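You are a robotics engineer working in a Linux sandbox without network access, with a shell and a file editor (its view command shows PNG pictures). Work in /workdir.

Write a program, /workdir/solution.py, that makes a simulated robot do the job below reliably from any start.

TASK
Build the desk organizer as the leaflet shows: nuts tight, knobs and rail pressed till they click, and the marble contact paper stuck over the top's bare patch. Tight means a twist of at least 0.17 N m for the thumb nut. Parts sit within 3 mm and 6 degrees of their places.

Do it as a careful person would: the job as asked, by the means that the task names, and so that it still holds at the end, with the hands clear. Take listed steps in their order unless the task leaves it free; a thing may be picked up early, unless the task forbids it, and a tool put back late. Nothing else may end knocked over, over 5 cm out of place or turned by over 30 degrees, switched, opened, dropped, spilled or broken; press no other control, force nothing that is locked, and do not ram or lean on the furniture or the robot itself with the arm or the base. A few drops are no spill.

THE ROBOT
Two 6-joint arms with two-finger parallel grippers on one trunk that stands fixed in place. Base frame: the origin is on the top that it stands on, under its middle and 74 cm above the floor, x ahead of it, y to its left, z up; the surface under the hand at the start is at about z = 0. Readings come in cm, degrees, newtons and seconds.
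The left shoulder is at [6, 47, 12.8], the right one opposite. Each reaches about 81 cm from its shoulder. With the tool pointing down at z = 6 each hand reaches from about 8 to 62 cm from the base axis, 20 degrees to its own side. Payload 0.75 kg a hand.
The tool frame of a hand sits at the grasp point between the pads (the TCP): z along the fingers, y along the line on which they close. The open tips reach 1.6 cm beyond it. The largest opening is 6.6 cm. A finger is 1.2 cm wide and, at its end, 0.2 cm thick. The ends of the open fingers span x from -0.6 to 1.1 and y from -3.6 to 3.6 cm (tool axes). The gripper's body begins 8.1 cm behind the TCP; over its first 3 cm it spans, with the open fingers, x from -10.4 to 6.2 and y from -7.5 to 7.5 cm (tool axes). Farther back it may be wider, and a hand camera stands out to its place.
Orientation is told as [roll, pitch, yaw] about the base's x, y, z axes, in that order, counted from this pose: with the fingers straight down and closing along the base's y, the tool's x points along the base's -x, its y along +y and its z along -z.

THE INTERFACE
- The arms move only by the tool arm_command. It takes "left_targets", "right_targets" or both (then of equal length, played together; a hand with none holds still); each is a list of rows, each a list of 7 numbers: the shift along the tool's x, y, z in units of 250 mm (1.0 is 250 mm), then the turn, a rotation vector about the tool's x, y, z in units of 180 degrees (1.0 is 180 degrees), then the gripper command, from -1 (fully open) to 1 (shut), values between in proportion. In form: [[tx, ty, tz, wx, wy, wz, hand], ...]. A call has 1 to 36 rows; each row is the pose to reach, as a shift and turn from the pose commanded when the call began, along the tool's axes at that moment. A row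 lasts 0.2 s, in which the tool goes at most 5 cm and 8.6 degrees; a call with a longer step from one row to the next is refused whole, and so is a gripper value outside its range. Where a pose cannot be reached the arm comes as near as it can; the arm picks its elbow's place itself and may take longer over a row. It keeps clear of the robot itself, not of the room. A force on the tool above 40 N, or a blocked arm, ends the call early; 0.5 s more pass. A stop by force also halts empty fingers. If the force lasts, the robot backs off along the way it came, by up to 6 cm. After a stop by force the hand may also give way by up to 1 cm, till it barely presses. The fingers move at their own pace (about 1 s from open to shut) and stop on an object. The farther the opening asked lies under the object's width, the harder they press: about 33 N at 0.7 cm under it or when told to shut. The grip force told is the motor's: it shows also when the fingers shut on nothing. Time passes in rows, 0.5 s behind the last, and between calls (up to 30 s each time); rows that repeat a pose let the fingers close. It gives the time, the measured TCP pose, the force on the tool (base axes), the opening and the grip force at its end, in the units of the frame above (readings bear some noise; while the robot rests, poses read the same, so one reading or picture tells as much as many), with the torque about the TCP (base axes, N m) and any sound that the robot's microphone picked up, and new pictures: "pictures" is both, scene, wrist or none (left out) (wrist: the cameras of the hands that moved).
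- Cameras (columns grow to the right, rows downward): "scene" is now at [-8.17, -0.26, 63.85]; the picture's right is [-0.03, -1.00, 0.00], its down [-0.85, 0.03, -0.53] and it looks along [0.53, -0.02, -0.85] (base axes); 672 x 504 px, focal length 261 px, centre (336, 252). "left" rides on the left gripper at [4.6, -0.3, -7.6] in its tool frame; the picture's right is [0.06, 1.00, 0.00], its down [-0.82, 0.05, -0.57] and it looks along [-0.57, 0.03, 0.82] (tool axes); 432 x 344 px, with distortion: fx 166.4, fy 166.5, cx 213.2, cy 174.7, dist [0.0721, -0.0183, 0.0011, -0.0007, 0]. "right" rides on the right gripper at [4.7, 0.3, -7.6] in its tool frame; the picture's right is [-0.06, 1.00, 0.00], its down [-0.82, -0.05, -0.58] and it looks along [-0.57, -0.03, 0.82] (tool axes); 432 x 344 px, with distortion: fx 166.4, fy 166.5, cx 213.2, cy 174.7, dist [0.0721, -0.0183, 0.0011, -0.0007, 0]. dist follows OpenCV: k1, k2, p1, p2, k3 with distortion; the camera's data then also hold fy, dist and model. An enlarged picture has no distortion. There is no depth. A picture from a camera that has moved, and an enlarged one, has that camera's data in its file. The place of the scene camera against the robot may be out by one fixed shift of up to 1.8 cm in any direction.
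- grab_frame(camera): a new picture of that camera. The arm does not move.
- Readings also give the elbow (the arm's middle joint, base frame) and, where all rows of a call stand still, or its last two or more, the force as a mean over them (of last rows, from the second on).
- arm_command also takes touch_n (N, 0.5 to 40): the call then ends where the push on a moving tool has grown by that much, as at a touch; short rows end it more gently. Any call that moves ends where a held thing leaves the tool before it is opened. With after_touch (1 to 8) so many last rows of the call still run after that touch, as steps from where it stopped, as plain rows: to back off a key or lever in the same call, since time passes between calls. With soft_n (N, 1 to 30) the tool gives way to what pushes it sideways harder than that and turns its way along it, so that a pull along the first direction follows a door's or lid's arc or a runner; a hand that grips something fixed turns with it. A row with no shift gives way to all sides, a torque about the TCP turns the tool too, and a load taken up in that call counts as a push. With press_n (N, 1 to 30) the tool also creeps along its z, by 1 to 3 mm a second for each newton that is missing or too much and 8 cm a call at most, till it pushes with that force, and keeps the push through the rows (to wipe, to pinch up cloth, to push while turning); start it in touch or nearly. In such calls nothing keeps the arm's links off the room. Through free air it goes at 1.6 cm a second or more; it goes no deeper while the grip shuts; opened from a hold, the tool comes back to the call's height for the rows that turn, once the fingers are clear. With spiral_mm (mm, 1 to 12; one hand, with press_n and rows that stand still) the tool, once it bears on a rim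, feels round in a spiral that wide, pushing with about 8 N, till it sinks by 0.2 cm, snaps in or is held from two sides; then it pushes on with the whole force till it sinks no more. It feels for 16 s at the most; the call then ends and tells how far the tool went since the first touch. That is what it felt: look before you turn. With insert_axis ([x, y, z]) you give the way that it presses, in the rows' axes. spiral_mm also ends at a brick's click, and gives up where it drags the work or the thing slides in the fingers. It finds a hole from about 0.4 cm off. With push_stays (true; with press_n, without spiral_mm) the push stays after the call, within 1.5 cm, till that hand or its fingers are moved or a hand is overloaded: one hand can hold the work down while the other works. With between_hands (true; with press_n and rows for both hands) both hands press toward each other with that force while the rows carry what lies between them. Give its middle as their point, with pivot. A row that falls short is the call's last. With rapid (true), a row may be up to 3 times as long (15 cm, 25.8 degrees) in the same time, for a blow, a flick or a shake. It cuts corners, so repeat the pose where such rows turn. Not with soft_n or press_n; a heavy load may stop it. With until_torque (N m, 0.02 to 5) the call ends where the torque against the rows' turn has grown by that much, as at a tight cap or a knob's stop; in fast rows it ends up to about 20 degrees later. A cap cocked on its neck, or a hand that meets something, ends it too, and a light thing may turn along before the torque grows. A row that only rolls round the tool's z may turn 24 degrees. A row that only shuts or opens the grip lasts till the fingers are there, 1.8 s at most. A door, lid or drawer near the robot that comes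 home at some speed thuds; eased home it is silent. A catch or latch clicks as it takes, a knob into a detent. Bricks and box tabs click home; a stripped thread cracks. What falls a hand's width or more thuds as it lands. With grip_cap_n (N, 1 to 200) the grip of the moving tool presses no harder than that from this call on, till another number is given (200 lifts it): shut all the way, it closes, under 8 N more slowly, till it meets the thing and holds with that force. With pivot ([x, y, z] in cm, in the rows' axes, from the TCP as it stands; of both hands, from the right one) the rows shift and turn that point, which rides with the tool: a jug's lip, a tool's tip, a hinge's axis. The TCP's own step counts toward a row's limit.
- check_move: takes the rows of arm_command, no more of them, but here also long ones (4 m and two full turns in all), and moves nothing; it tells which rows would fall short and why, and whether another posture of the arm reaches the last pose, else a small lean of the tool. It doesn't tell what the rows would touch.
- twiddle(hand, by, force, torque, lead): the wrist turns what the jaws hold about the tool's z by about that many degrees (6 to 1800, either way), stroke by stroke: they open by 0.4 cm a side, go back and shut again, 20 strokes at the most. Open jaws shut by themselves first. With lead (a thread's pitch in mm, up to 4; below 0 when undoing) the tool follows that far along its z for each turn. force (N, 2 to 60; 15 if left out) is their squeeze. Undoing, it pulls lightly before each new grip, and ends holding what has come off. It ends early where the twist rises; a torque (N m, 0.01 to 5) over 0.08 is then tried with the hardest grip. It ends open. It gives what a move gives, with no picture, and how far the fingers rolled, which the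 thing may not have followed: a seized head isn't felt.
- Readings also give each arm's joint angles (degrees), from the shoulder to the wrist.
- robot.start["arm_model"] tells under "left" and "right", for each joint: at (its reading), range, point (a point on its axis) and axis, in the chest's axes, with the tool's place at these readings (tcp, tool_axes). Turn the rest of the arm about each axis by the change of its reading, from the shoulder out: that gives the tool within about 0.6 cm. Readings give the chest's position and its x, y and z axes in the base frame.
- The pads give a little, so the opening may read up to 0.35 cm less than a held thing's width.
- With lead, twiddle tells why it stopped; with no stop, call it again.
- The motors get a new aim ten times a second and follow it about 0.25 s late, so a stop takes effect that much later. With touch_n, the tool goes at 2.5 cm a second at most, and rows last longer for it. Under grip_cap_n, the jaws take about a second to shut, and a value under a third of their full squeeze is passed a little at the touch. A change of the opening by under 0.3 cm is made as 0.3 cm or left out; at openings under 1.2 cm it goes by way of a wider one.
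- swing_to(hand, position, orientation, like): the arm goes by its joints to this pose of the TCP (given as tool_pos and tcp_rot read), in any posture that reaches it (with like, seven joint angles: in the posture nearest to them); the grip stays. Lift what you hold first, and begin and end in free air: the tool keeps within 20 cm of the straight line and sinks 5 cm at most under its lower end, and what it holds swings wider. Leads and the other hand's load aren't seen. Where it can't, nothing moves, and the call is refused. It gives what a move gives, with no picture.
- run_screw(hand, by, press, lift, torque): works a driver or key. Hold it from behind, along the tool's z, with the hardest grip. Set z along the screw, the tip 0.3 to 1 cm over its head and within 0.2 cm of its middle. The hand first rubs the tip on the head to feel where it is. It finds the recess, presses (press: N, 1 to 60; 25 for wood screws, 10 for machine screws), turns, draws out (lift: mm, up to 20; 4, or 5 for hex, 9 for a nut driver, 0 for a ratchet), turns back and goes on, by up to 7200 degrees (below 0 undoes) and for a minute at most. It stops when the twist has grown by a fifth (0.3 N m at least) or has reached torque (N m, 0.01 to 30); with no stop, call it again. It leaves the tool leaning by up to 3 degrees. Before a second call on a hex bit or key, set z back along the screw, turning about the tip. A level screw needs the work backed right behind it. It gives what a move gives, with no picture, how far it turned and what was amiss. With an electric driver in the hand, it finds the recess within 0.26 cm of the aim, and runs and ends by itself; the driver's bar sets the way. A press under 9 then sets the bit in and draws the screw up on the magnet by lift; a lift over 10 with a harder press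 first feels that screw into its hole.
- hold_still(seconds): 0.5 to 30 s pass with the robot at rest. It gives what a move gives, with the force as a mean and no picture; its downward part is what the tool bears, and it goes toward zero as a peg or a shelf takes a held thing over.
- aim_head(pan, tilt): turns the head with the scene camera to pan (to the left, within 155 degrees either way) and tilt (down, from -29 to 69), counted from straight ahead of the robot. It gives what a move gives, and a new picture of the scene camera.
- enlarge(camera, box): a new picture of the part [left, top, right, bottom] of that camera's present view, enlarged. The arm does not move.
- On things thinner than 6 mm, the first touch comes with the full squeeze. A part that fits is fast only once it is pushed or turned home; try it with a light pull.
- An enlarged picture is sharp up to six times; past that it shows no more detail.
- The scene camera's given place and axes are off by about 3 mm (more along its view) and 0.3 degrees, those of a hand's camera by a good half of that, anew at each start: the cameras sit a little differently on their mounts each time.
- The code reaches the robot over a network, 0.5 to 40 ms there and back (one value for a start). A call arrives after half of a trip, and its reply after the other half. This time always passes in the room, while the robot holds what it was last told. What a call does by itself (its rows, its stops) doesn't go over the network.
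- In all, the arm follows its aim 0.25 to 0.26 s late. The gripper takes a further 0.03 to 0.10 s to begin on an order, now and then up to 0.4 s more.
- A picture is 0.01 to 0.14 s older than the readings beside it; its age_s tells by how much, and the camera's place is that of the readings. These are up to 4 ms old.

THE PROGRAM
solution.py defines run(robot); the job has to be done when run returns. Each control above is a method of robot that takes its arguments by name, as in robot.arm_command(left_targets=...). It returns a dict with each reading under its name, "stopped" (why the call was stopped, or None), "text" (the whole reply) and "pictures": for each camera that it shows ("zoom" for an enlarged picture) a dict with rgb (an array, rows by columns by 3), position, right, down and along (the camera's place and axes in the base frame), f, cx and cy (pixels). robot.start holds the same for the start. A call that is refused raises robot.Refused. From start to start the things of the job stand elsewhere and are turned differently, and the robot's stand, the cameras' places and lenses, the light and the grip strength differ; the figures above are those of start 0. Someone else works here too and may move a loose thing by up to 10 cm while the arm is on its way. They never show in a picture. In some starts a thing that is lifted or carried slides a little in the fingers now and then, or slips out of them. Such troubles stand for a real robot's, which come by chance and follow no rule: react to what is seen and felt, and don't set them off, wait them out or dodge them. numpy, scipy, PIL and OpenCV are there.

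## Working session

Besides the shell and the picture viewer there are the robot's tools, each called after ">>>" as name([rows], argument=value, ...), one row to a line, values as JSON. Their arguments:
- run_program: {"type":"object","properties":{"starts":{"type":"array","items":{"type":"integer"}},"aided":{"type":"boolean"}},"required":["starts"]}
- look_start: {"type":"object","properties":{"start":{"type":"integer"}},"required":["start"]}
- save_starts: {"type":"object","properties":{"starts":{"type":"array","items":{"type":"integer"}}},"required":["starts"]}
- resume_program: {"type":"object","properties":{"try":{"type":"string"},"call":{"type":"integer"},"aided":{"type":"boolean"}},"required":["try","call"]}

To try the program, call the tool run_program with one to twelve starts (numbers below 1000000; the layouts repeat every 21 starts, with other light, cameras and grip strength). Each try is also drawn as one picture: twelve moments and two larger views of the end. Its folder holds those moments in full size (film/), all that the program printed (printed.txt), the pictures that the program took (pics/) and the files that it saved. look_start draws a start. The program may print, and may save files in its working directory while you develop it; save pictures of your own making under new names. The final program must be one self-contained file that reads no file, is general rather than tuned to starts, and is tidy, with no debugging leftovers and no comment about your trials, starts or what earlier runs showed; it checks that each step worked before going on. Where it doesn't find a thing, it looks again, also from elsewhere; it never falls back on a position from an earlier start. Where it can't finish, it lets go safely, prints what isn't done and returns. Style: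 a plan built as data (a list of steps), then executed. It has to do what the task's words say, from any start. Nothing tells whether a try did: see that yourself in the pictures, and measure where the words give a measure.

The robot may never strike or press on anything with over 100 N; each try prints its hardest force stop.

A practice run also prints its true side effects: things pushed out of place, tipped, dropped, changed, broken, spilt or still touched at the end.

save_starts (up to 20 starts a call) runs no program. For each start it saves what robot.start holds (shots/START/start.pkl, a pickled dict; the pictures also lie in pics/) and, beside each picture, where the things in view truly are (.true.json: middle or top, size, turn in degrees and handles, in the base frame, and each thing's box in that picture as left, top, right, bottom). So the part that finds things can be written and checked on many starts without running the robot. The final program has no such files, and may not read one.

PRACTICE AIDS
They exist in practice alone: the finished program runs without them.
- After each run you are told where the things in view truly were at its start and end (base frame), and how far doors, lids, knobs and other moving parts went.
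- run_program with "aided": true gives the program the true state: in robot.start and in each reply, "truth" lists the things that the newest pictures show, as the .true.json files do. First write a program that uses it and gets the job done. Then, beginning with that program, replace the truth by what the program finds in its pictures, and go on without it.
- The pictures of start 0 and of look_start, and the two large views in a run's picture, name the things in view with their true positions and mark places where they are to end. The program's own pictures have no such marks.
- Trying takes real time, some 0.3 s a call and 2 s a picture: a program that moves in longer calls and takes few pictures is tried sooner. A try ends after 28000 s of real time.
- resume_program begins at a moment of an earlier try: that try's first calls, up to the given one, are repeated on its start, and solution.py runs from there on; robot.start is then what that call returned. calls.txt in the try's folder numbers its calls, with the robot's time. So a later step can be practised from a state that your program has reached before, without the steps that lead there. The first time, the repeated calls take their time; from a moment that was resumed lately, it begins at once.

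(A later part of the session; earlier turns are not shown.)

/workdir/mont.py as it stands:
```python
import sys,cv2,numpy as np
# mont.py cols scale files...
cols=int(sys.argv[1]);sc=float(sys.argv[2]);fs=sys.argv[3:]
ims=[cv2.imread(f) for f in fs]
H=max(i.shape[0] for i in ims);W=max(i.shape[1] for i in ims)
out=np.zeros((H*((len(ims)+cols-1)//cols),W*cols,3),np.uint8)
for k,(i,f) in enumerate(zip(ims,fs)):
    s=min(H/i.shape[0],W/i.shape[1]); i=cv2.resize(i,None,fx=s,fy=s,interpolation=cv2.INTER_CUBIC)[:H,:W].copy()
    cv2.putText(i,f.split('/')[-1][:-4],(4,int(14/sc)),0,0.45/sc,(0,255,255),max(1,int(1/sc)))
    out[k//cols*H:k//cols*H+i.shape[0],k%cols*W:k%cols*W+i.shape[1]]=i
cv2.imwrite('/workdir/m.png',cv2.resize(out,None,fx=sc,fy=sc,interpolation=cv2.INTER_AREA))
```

>>> run_program(starts=[0,13], aided=true)

```text
start 0: the program ran to its end; ended at 220 s after 147 calls; force stops 0; side effects: none; picture: runs/009_start0/film.png
truly, at the start (base frame, cm): organizer base middle [32.0, 0.7, 4.2], turned -87.0 degrees; short upright middle [27.4, 40.1, 3.6], turned -81.0 degrees; short upright middle [29.4, 27.7, 3.6], turned -81.0 degrees; short upright middle [32.9, 34.6, 3.6], turned -81.0 degrees; back panel middle [37.5, 35.4, 3.6], turned -81.0 degrees; top panel middle [42.0, 36.1, 6.6], turned -81.0 degrees; little drawer middle [48.3, -28.7, 4.9], turned 103.0 degrees; little drawer middle [32.0, -45.2, 4.9], turned -179.0 degrees; tall cup middle [16.0, -27.1, 4.5], turned -104.0 degrees; short cup middle [8.9, -7.8, 2.3], turned -84.0 degrees; marble contact paper middle [35.8, -26.8, 6.0], turned -98.0 degrees; thumb nut middle [22.2, -8.1, 1.1], turned 173.0 degrees; thumb nut middle [63.0, -26.9, 1.1], turned 103.0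 degrees; drawer knob middle [53.0, 30.0, 1.3], turned 25.0 degrees; drawer knob middle [19.3, 10.4, 1.3], turned 72.0 degrees; brass rail middle [49.3, -5.3, 2.1], turned 46.0 degrees
truly, at the end (base frame, cm): organizer base middle [32.0, 0.7, 4.2], turned -87.0 degrees; short upright middle [31.0, 12.0, 3.8], turned -177.0 degrees; short upright middle [31.4, 4.1, 3.8], turned 3.0 degrees; short upright middle [31.8, -1.6, 2.0], turned -177.0 degrees; back panel middle [37.2, 4.4, 3.8], turned -87.0 degrees; top panel middle [41.9, 36.1, 6.6], turned -81.0 degrees; little drawer middle [48.3, -28.7, 4.9], turned 103.0 degrees; little drawer middle [32.0, -45.2, 4.9], turned -179.0 degrees; tall cup middle [16.0, -27.1, 4.5], turned -104.0 degrees; short cup middle [8.9, -7.8, 2.3], turned -84.0 degrees; marble contact paper middle [35.8, -26.8, 6.0], turned -98.0 degrees; thumb nut middle [22.2, -8.1, 1.1], turned 173.0 degrees; thumb nut middle [63.0, -26.9, 1.1], turned 103.0 degrees; drawer knob middle [53.0, 30.0, 1.3], turned 25.0 degrees; drawer knob middle [19.3, 10.4, 1.3], turned 72.0 degrees; brass rail middle [49.3, -5.3, 2.1], turned 46.0 degrees
 -0.   -0.06]
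  measure back 0.98 [82, 20, 86] [ 0.02 -0.01 -0.06 -0.17  0.28  0.1 ]
     cams [-0.   -0.   -0.    0.03  0.01 -0.02 -0.02 -0.   -0.01  0.02 -0.04 -0.02]
  seen [-0.    0.1  -0.02  0.27  0.02  0.26]

















































































































































































































































































































































































































































































































































































































































































































































































































































































































































































































































































































































































































































































































































































































































































































































































































































































































































































































































































































































































































































































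  TRUE upright [-11.34  -0.41   3.8 ] yaw -90 tilt 0 [1.0, 6.6]
  TRUE upright [-3.43 -0.42  3.8 ] yaw 90 tilt 0 [1.0, 6.6]
  TRUE upright [ 2.29 -0.32  2.  ] yaw -90 tilt 90 [1.6, 2.4]
  TRUE back [-3.42  5.39  3.8 ] yaw 0 tilt 10 [1.0, 6.6]
saved walls call 147 t 220.0
13.255097073

start 13: the program ran to its end; ended at 246 s after 159 calls; force stops 0; side effects: none; picture: runs/009_start13/film.png
truly, at the start (base frame, cm): organizer base middle [28.0, 1.7, 4.2], turned -90.0 degrees; short upright middle [32.2, 39.8, 3.6], turned -98.0 degrees; short upright middle [30.5, 27.3, 3.6], turned -98.0 degrees; short upright middle [35.9, 32.9, 3.6], turned -98.0 degrees; back panel middle [40.5, 32.3, 3.6], turned -98.0 degrees; top panel middle [45.0, 31.7, 6.6], turned -98.0 degrees; little drawer middle [37.7, -43.3, 4.9], turned 107.0 degrees; little drawer middle [57.5, -21.6, 4.9], turned -156.0 degrees; tall cup middle [18.9, -28.2, 4.5], turned -131.0 degrees; short cup middle [23.2, -45.0, 2.3], turned 3.0 degrees; marble contact paper middle [39.4, -28.7, 6.0], turned -81.0 degrees; thumb nut middle [27.4, -17.7, 1.1], turned -162.0 degrees; thumb nut middle [21.1, -35.9, 1.1], turned 21.0 degrees; drawer knob middle [44.6, -9.1, 1.3], turned -157.0 degrees; drawer knob middle [43.2, -13.7, 1.3], turned 177.0 degrees; brass rail middle [46.8, 0.6, 2.1], turned -115.0 degrees
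truly, at the end (base frame, cm): organizer base middle [28.0, 1.7, 4.2], turned -90.0 degrees; short upright middle [27.6, 5.0, 3.8], turned 0.0 degrees; short upright middle [27.0, 13.0, 4.1], turned 180.0 degrees; short upright middle [27.6, -0.6, 2.0], turned -180.0 degrees; back panel middle [33.3, 5.0, 3.8], turned -90.0 degrees; top panel middle [44.9, 31.7, 6.6], turned -98.0 degrees; little drawer middle [37.7, -43.3, 4.9], turned 107.0 degrees; little drawer middle [57.5, -21.6, 4.9], turned -156.0 degrees; tall cup middle [18.9, -28.2, 4.5], turned -131.0 degrees; short cup middle [23.2, -45.0, 2.3], turned 3.0 degrees; marble contact paper middle [39.4, -28.7, 6.0], turned -81.0 degrees; thumb nut middle [27.4, -17.7, 1.1], turned -162.0 degrees; thumb nut middle [21.1, -35.9, 1.1], turned 21.0 degrees; drawer knob middle [44.6, -9.1, 1.3], turned -157.0 degrees; drawer knob middle [43.2, -13.7, 1.3], turned 177.0 degrees; brass rail middle [46.8, 0.6, 2.1], turned -115.0 degrees
-0.01 -0.01  0.   -0.21]
  measure back 0.98 [20, 71, 135] [-0.04 -0.02  0.    0.43 -0.04  0.18]
     cams [ 0.01  0.   -0.01 -0.02  0.06  0.12 -0.06  0.    0.01 -0.11  0.13 -0.39]
  seen [-0.08  0.03 -0.06  0.82  0.04 -0.03]













































































































































































































































































































































































































































































































































































































































































































































































































































































































































































































































































































































































































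



































































































































































































































































































































































































































































































































































































































































































































































































































































  TRUE upright [-3.3 -0.4  3.8] yaw 90 tilt 0 [1.0, 6.6]
  TRUE upright [-11.3  -1.    4.1] yaw -90 tilt 4 [1.0, 7.2]
  TRUE upright [ 2.3 -0.4  2. ] yaw -90 tilt 90 [1.6, 2.4]
  TRUE back [-3.3  5.3  3.8] yaw 0 tilt 10 [1.0, 6.6]
saved walls call 159 t 246.4
14.092585691
```

```bash
cd /workdir; grep -v '^$' runs/009_start13/printed.txt | grep -v '^cal' | head -32; grep -hE 'above|down|seen|pressed|leg|^base' runs/009_start0/printed.txt | cut -c1-130
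```

```text
errors [-0.2  -0.1   0.06  0.8   1.39  0.93  0.04 -0.08 -0.06  0.    0.03  0.23 -0.31  0.01 -0.02  0.18  0.05] [ 1.09  0.28  0.15 -3.52  0.59 -2.21 -0.09  0.11 -0.02 -0.1  -0.06  0.18  0.15  0.25 -0.01 -0.08  0.  ] [ 0.98 -0.42 -0.27 -0.17  0.2   0.06]
base [27.612  1.566] -90.1317262786226 true [28.   1.7] -90.0
leg left 1.25 0.05 0.23 [ 43.15   3.57 119.68  -0.82  55.38 -55.97] [  61.77   12.79  106.39   -0.83   59.45 -119.49] 0.09
  measure upright 0.76 [57, 84] [-0.37  0.6  -0.01  0.73  0.81 -0.  ]
     cams [-0.    0.01 -0.01 -0.03 -0.04 -0.03]
  gripped upright 0.67 [ 0.02  0.04 -0.06 -0.   -0.01  0.12] [ 0.09  0.09  0.01 -0.11  0.19  0.22]
  measure base 0.97 [101, 144, 107] [-0.05 -0.06  0.02  0.01  0.   -0.17]
  measure upright 0.63 [30, 40, 110] [ 0.05  0.03  0.02  0.57 -1.37 -0.45]
     cams [ 0.01 -0.01 -0.07 -0.03  0.03 -0.05  0.01  0.02 -0.05  0.02 -0.03 -0.06]
  above [-0.11  0.    0.73  0.07 -0.15  0.16]
  measure base 0.98 [93, 122, 69] [ 0.02  0.05 -0.01  0.    0.    0.19]
  measure upright 0.59 [30, 42, 109] [ 0.04  0.    0.01 -0.68  0.83  0.04]
     cams [-0.    0.   -0.03 -0.02  0.   -0.1   0.02 -0.1   0.04  0.13  0.02 -0.01]
  above [ 0.01 -0.1   0.77 -0.61 -0.98 -0.07]
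  down [ 0.09 -0.21  0.55 -0.92 -0.55 -0.28]
  measure base 0.96 [93, 125, 69] [-0.01  0.01 -0.01  0.    0.   -0.05]
  measure upright 0.56 [29, 30, 78] [-0.04  0.   -0.04  0.07 -0.88  0.08]
     cams [ 0.   -0.   -0.04 -0.03 -0.01 -0.07  0.04 -0.11 -0.01  0.21  0.03 -0.02]
  seen [-0.01 -0.22  0.56 -0.85  0.32 -0.32]
  pressed [ 0.16 -0.14  0.32 -0.84  0.51  0.38] None 99.8
  measure base 0.96 [94, 122, 71] [ 0.02 -0.02  0.    0.01  0.    0.03]
  measure upright 0.59 [32, 23, 73] [ 0.09  0.01 -0.05 -0.18 -2.2  -0.05]
     cams [ 0.   -0.   -0.04 -0.02  0.01 -0.08  0.06 -0.28  0.06  0.36  0.07 -0.05]
  seen [ 0.07 -0.15  0.28 -1.01  2.71  0.39]
leg left 0.0 0.11 0.06 [ 16.06  -6.18 131.48  -0.81  53.32 -83.08] [63.14 27.42 83.22 -0.83 68.01 61.88] 0.05
  measure upright 0.95 [68, 99] [-0.47 -0.02 -0.03 -0.33  0.87 -0.25]
     cams [ 0.02 -0.   -0.03  0.02 -0.08 -0.12]
  gripped upright 0.7 [-0.11  0.03 -0.07  0.23 -0.04  0.25] [-0.06 -0.04  0.09  0.13 -0.04  0.25]
  measure base 0.97 [104, 296, 155] [ 0.01 -0.05  0.02 -0.01 -0.    0.02]
  measure upright 0.92 [41, 52, 112] [-0.14  0.    0.11 -0.22  0.41 -0.2 ]
     cams [-0.02 -0.01 -0.04 -0.01  0.07  0.   -0.01  0.01 -0.09  0.03  0.09 -0.05]
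  above [-0.03  0.01  0.82  0.26  0.03  0.21]
base [32.209  0.341] -87.1783105063435 true [32.   0.7] -87.0
leg left 1.25 0.05 0.23 [ 23.2  -12.37 138.07  -0.35  55.34 -56.61] [  57.17   17.86   98.61   -0.35   64.54 -118.81] 0.19
  above [ 0.02 -0.02  0.89 -0.09 -0.1   0.03]
  above [ 0.08 -0.11  1.05  0.58 -0.18 -0.04]
  down [-0.08 -0.03  0.05  0.18  0.21 -0.02]
  seen [ 0.12 -0.02  0.22  0.16 -2.87 -0.02]
  pressed [ 0.36  0.05  0.03 -0.79 -3.77  1.12] None 97.9
  seen [ 0.03  0.06 -0.06 -0.46 -0.18  0.7 ]
leg left 0.0 0.03 0.06 [ 39.31  -0.62 125.04  -0.34  56.61 -40.51] [58.61 33.38 72.86 -0.33 74.77 62.5 ] 0.04
  above [ 0.07 -0.09  0.61 -0.17 -0.05 -0.24]
  above [ 0.03 -0.07  0.66 -0.35  0.02 -0.44]
  down [-0.03 -0.01 -0.02  0.25  0.03 -0.12]
  seen [ 0.   -0.01 -0.08 -0.19 -0.12 -0.31]
leg left 1.25 0.04 0.52 [ 28.45   0.63 123.49  -0.35  56.91 -51.36] [  65.27   48.12   46.02   -0.34   86.87 -110.71] 0.3
  above [ 0.03  0.01  1.01 -0.2  -0.2   0.04]
  above [-0.    0.09  0.91  0.05 -0.22  0.1 ]
  down [ 0.03 -0.18  0.57 -0.65 -0.23  0.02]
  seen [ 0.   -0.15  0.56 -0.44 -0.14 -0.1 ]
  pressed [ 0.   -0.25  0.45 -1.14 -0.15  0.02] None 179.1
  seen [ 0.01 -0.24  0.54 -0.81 -0.14 -0.18]
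leg left 0.4 1.14 0.02 [ 13.88   1.49 121.72  -0.35  57.83 -65.93] [ 51.52  32.2   74.35  -0.34  74.46 -34.55] 0.36
  above [ 0.01  0.    0.76 -0.14 -0.16 -0.11]
  above [ 0.12  0.03  0.93  0.13 -1.05 -0.1 ]
  down [ 0.03  0.11 -0.06  0.1  -0.25  0.3 ]
  seen [-0.    0.1  -0.02  0.27  0.02  0.26]
```

```bash
cd /workdir; python3 mont.py 3 0.69 runs/009_start13/fits/00[1-9].jpg runs/009_start13/fits/01[0-4].jpg; ls runs/009_start13/fits | wc -l; grep -hE 'above|down|seen|pressed|leg|^base' runs/009_start13/printed.txt | cut -c1-130 | tail -18
```

```text
56
  down [-0.03  0.05  0.22  0.15  0.04 -0.22]
  seen [-0.09  0.08  0.26  0.2   1.12 -0.36]
  pressed [-0.07  0.15 -0.19  0.21  1.32 -0.85] None 150.4
  seen [-0.02  0.1  -0.31 -0.15 -0.45 -0.49]
leg left 1.25 0.08 0.2 [ 29.89   5.29 117.4   -0.81  55.94 -69.24] [  70.07   39.92   61.36   -0.85   77.38 -111.12] 0.2
  above [-0.01 -0.01  0.89  0.1  -0.06 -0.3 ]
  above [ 0.03 -0.04  1.02  0.91 -0.6   0.15]
  down [ 0.02 -0.14  0.54 -0.49 -0.05 -0.04]
  seen [-0.01 -0.12  0.53 -0.03  0.17  0.12]
  pressed [ 0.04 -0.34  0.49 -1.76 -0.68 -0.08] None 197.1
  seen [ 0.13 -0.21  0.88 -1.35 -1.94  0.27]
leg left 0.4 1.18 0.02 [ 29.35  12.94 105.94  -0.81  59.75 -69.78] [ 60.45  40.06  60.46  -0.84  78.13 -30.8 ] 0.43
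  above [ 0.02  0.06  0.65  0.22 -0.06 -0.15]
  above [-0.05  0.08  0.68  1.12 -0.03 -0.18]
  down [-0.17 -0.1   0.38  0.12  0.28  0.06]
  seen [-0.13 -0.02  0.39  0.91  0.41  0.12]
  pressed [-0.09  0.01 -0.07  0.4   0.02 -0.05] stopped in row 2 (left hand): it sank and bears again, or is held from two sides; 
  seen [-0.08  0.03 -0.06  0.82  0.04 -0.03]
```

View /workdir/m.png

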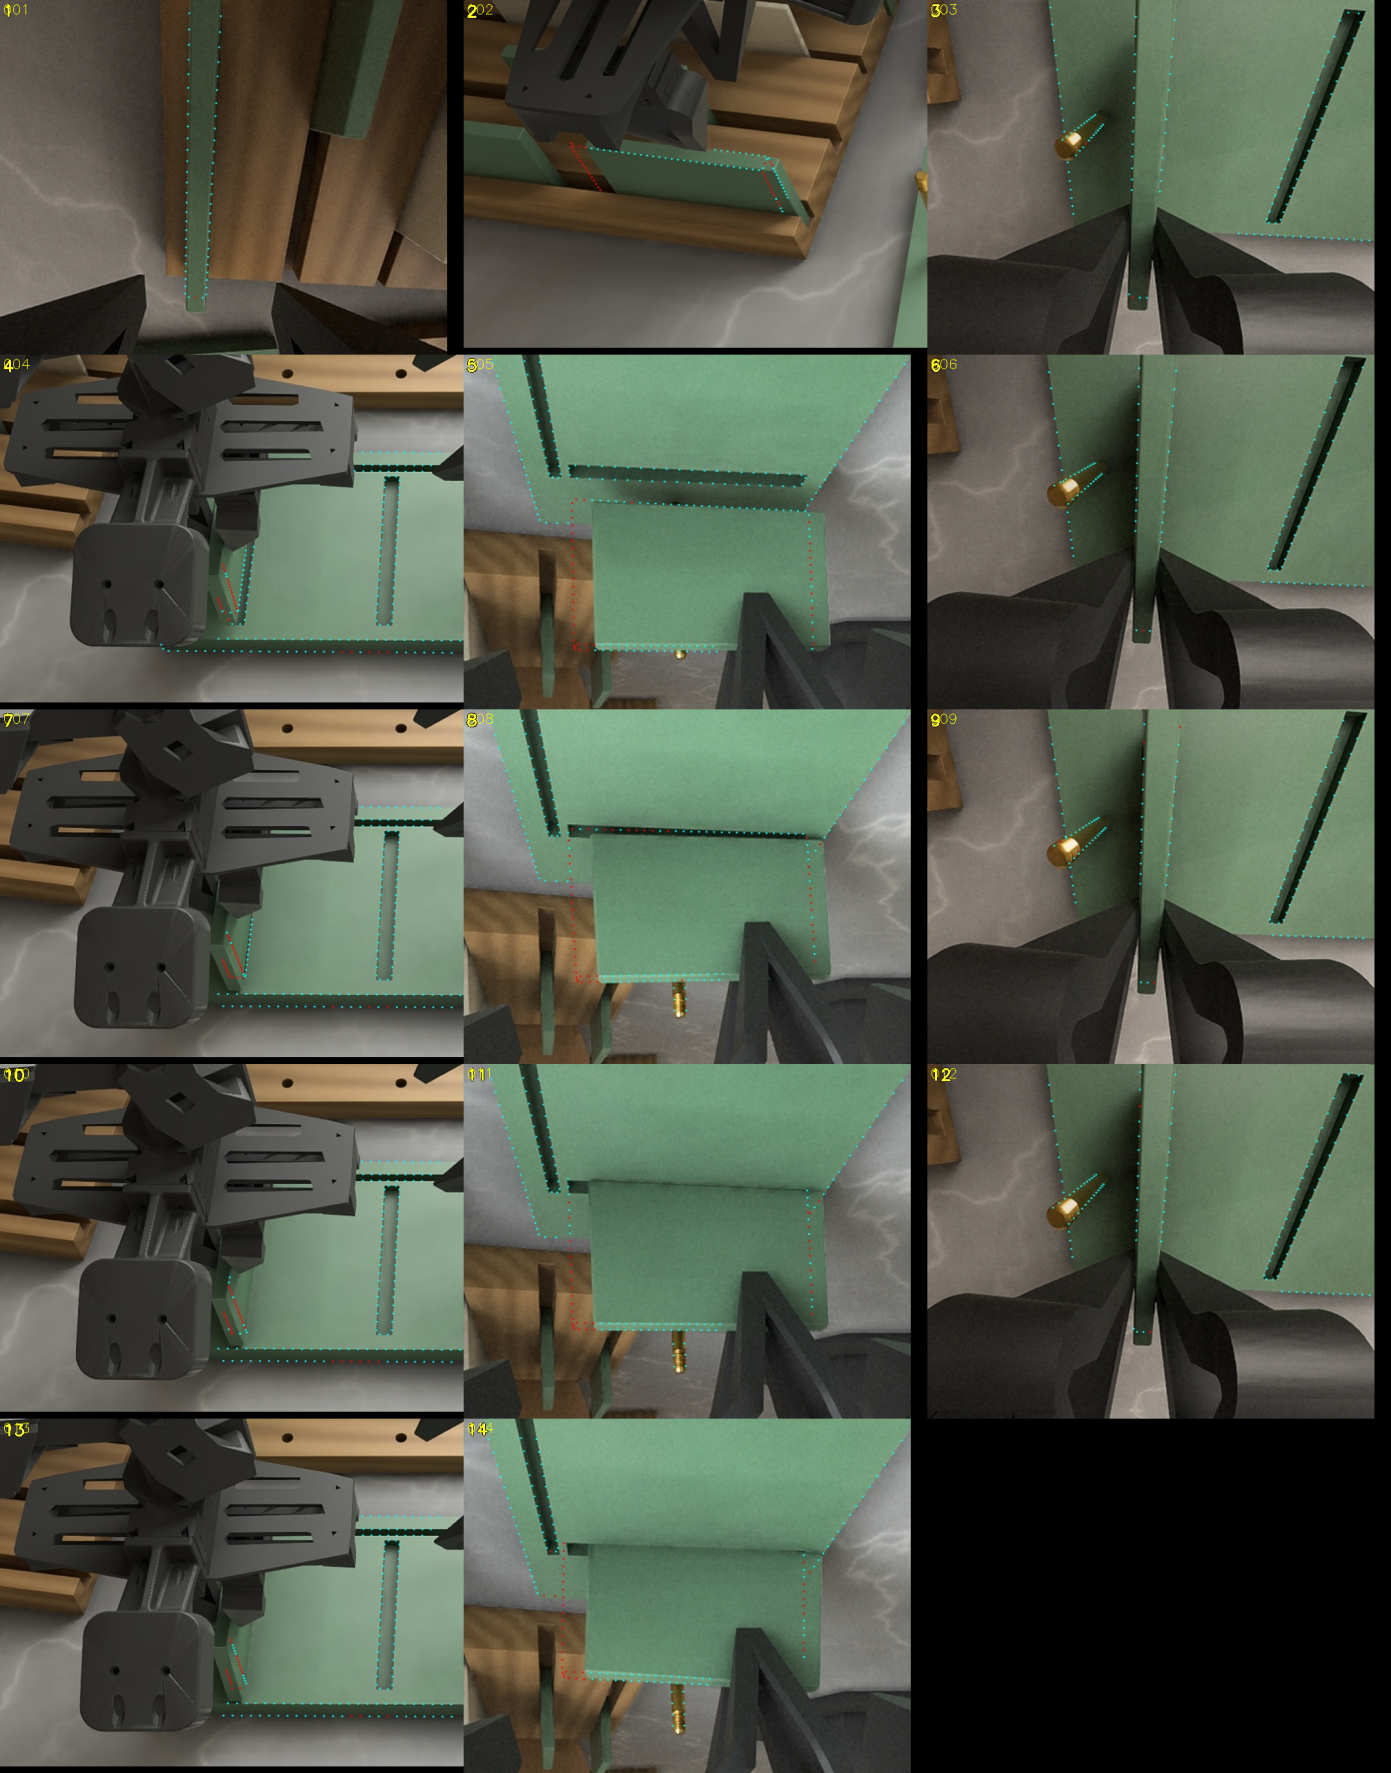

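```bash
cd /workdir; tail -14 runs/009_start0/log.txt | cut -c1-150; python3 mont.py 3 0.69 $(ls runs/009_start0/fits/*.jpg | tail -3) $(ls runs/009_start13/fits/*.jpg | tail -3); ls runs/009_start0/film
```

```text
134 t206.3 arm_command {'left_targets': 2}  left joints allow a turn about the tool's z of: [140.0, -210.0]
135 t207.3 arm_command {'left_targets': 2}  left joints allow a turn about the tool's z of: [140.0, -210.0]
136 t207.3 enlarge {'camera': 'left', 'box': [29, 0, 414, 307]}  
137 t207.3 enlarge {'camera': 'scene', 'box': [267, 210, 363, 282]}  
138 t207.3 enlarge {'camera': 'right', 'box': [110, 21, 305, 177]}  
139 t208.8 arm_command {'left_targets': 3}  left joints allow a turn about the tool's z of: [140.0, -210.0]
140 t208.8 enlarge {'camera': 'left', 'box': [20, 0, 424, 321]}  
141 t208.8 enlarge {'camera': 'scene', 'box': [267, 210, 363, 282]}  
142 t208.8 enlarge {'camera': 'right', 'box': [110, 21, 305, 177]}  
143 t210.7 arm_command {'left_targets': 2}  left joints allow a turn about the tool's z of: [140.0, -210.0]
144 t211.8 arm_command {'left_targets': 3}  left joints allow a turn about the tool's z of: [140.0, -210.0]
145 t216.2 arm_command {'right_targets': 19}  right joints allow a turn about the tool's z of: [170.0, -170.0]
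146 t220.0 arm_command {'left_targets': 15}  left joints allow a turn about the tool's z of: [170.0, -170.0]
147 t220.0 grab_frame {'camera': 'scene'}  taken
00_0s.png
01_11s.png
02_32s.png
03_47s.png
04_65s.png
05_78s.png
06_111s.png
07_125s.png
08_149s.png
09_179s.png
10_216s.png
11_220s.png
```

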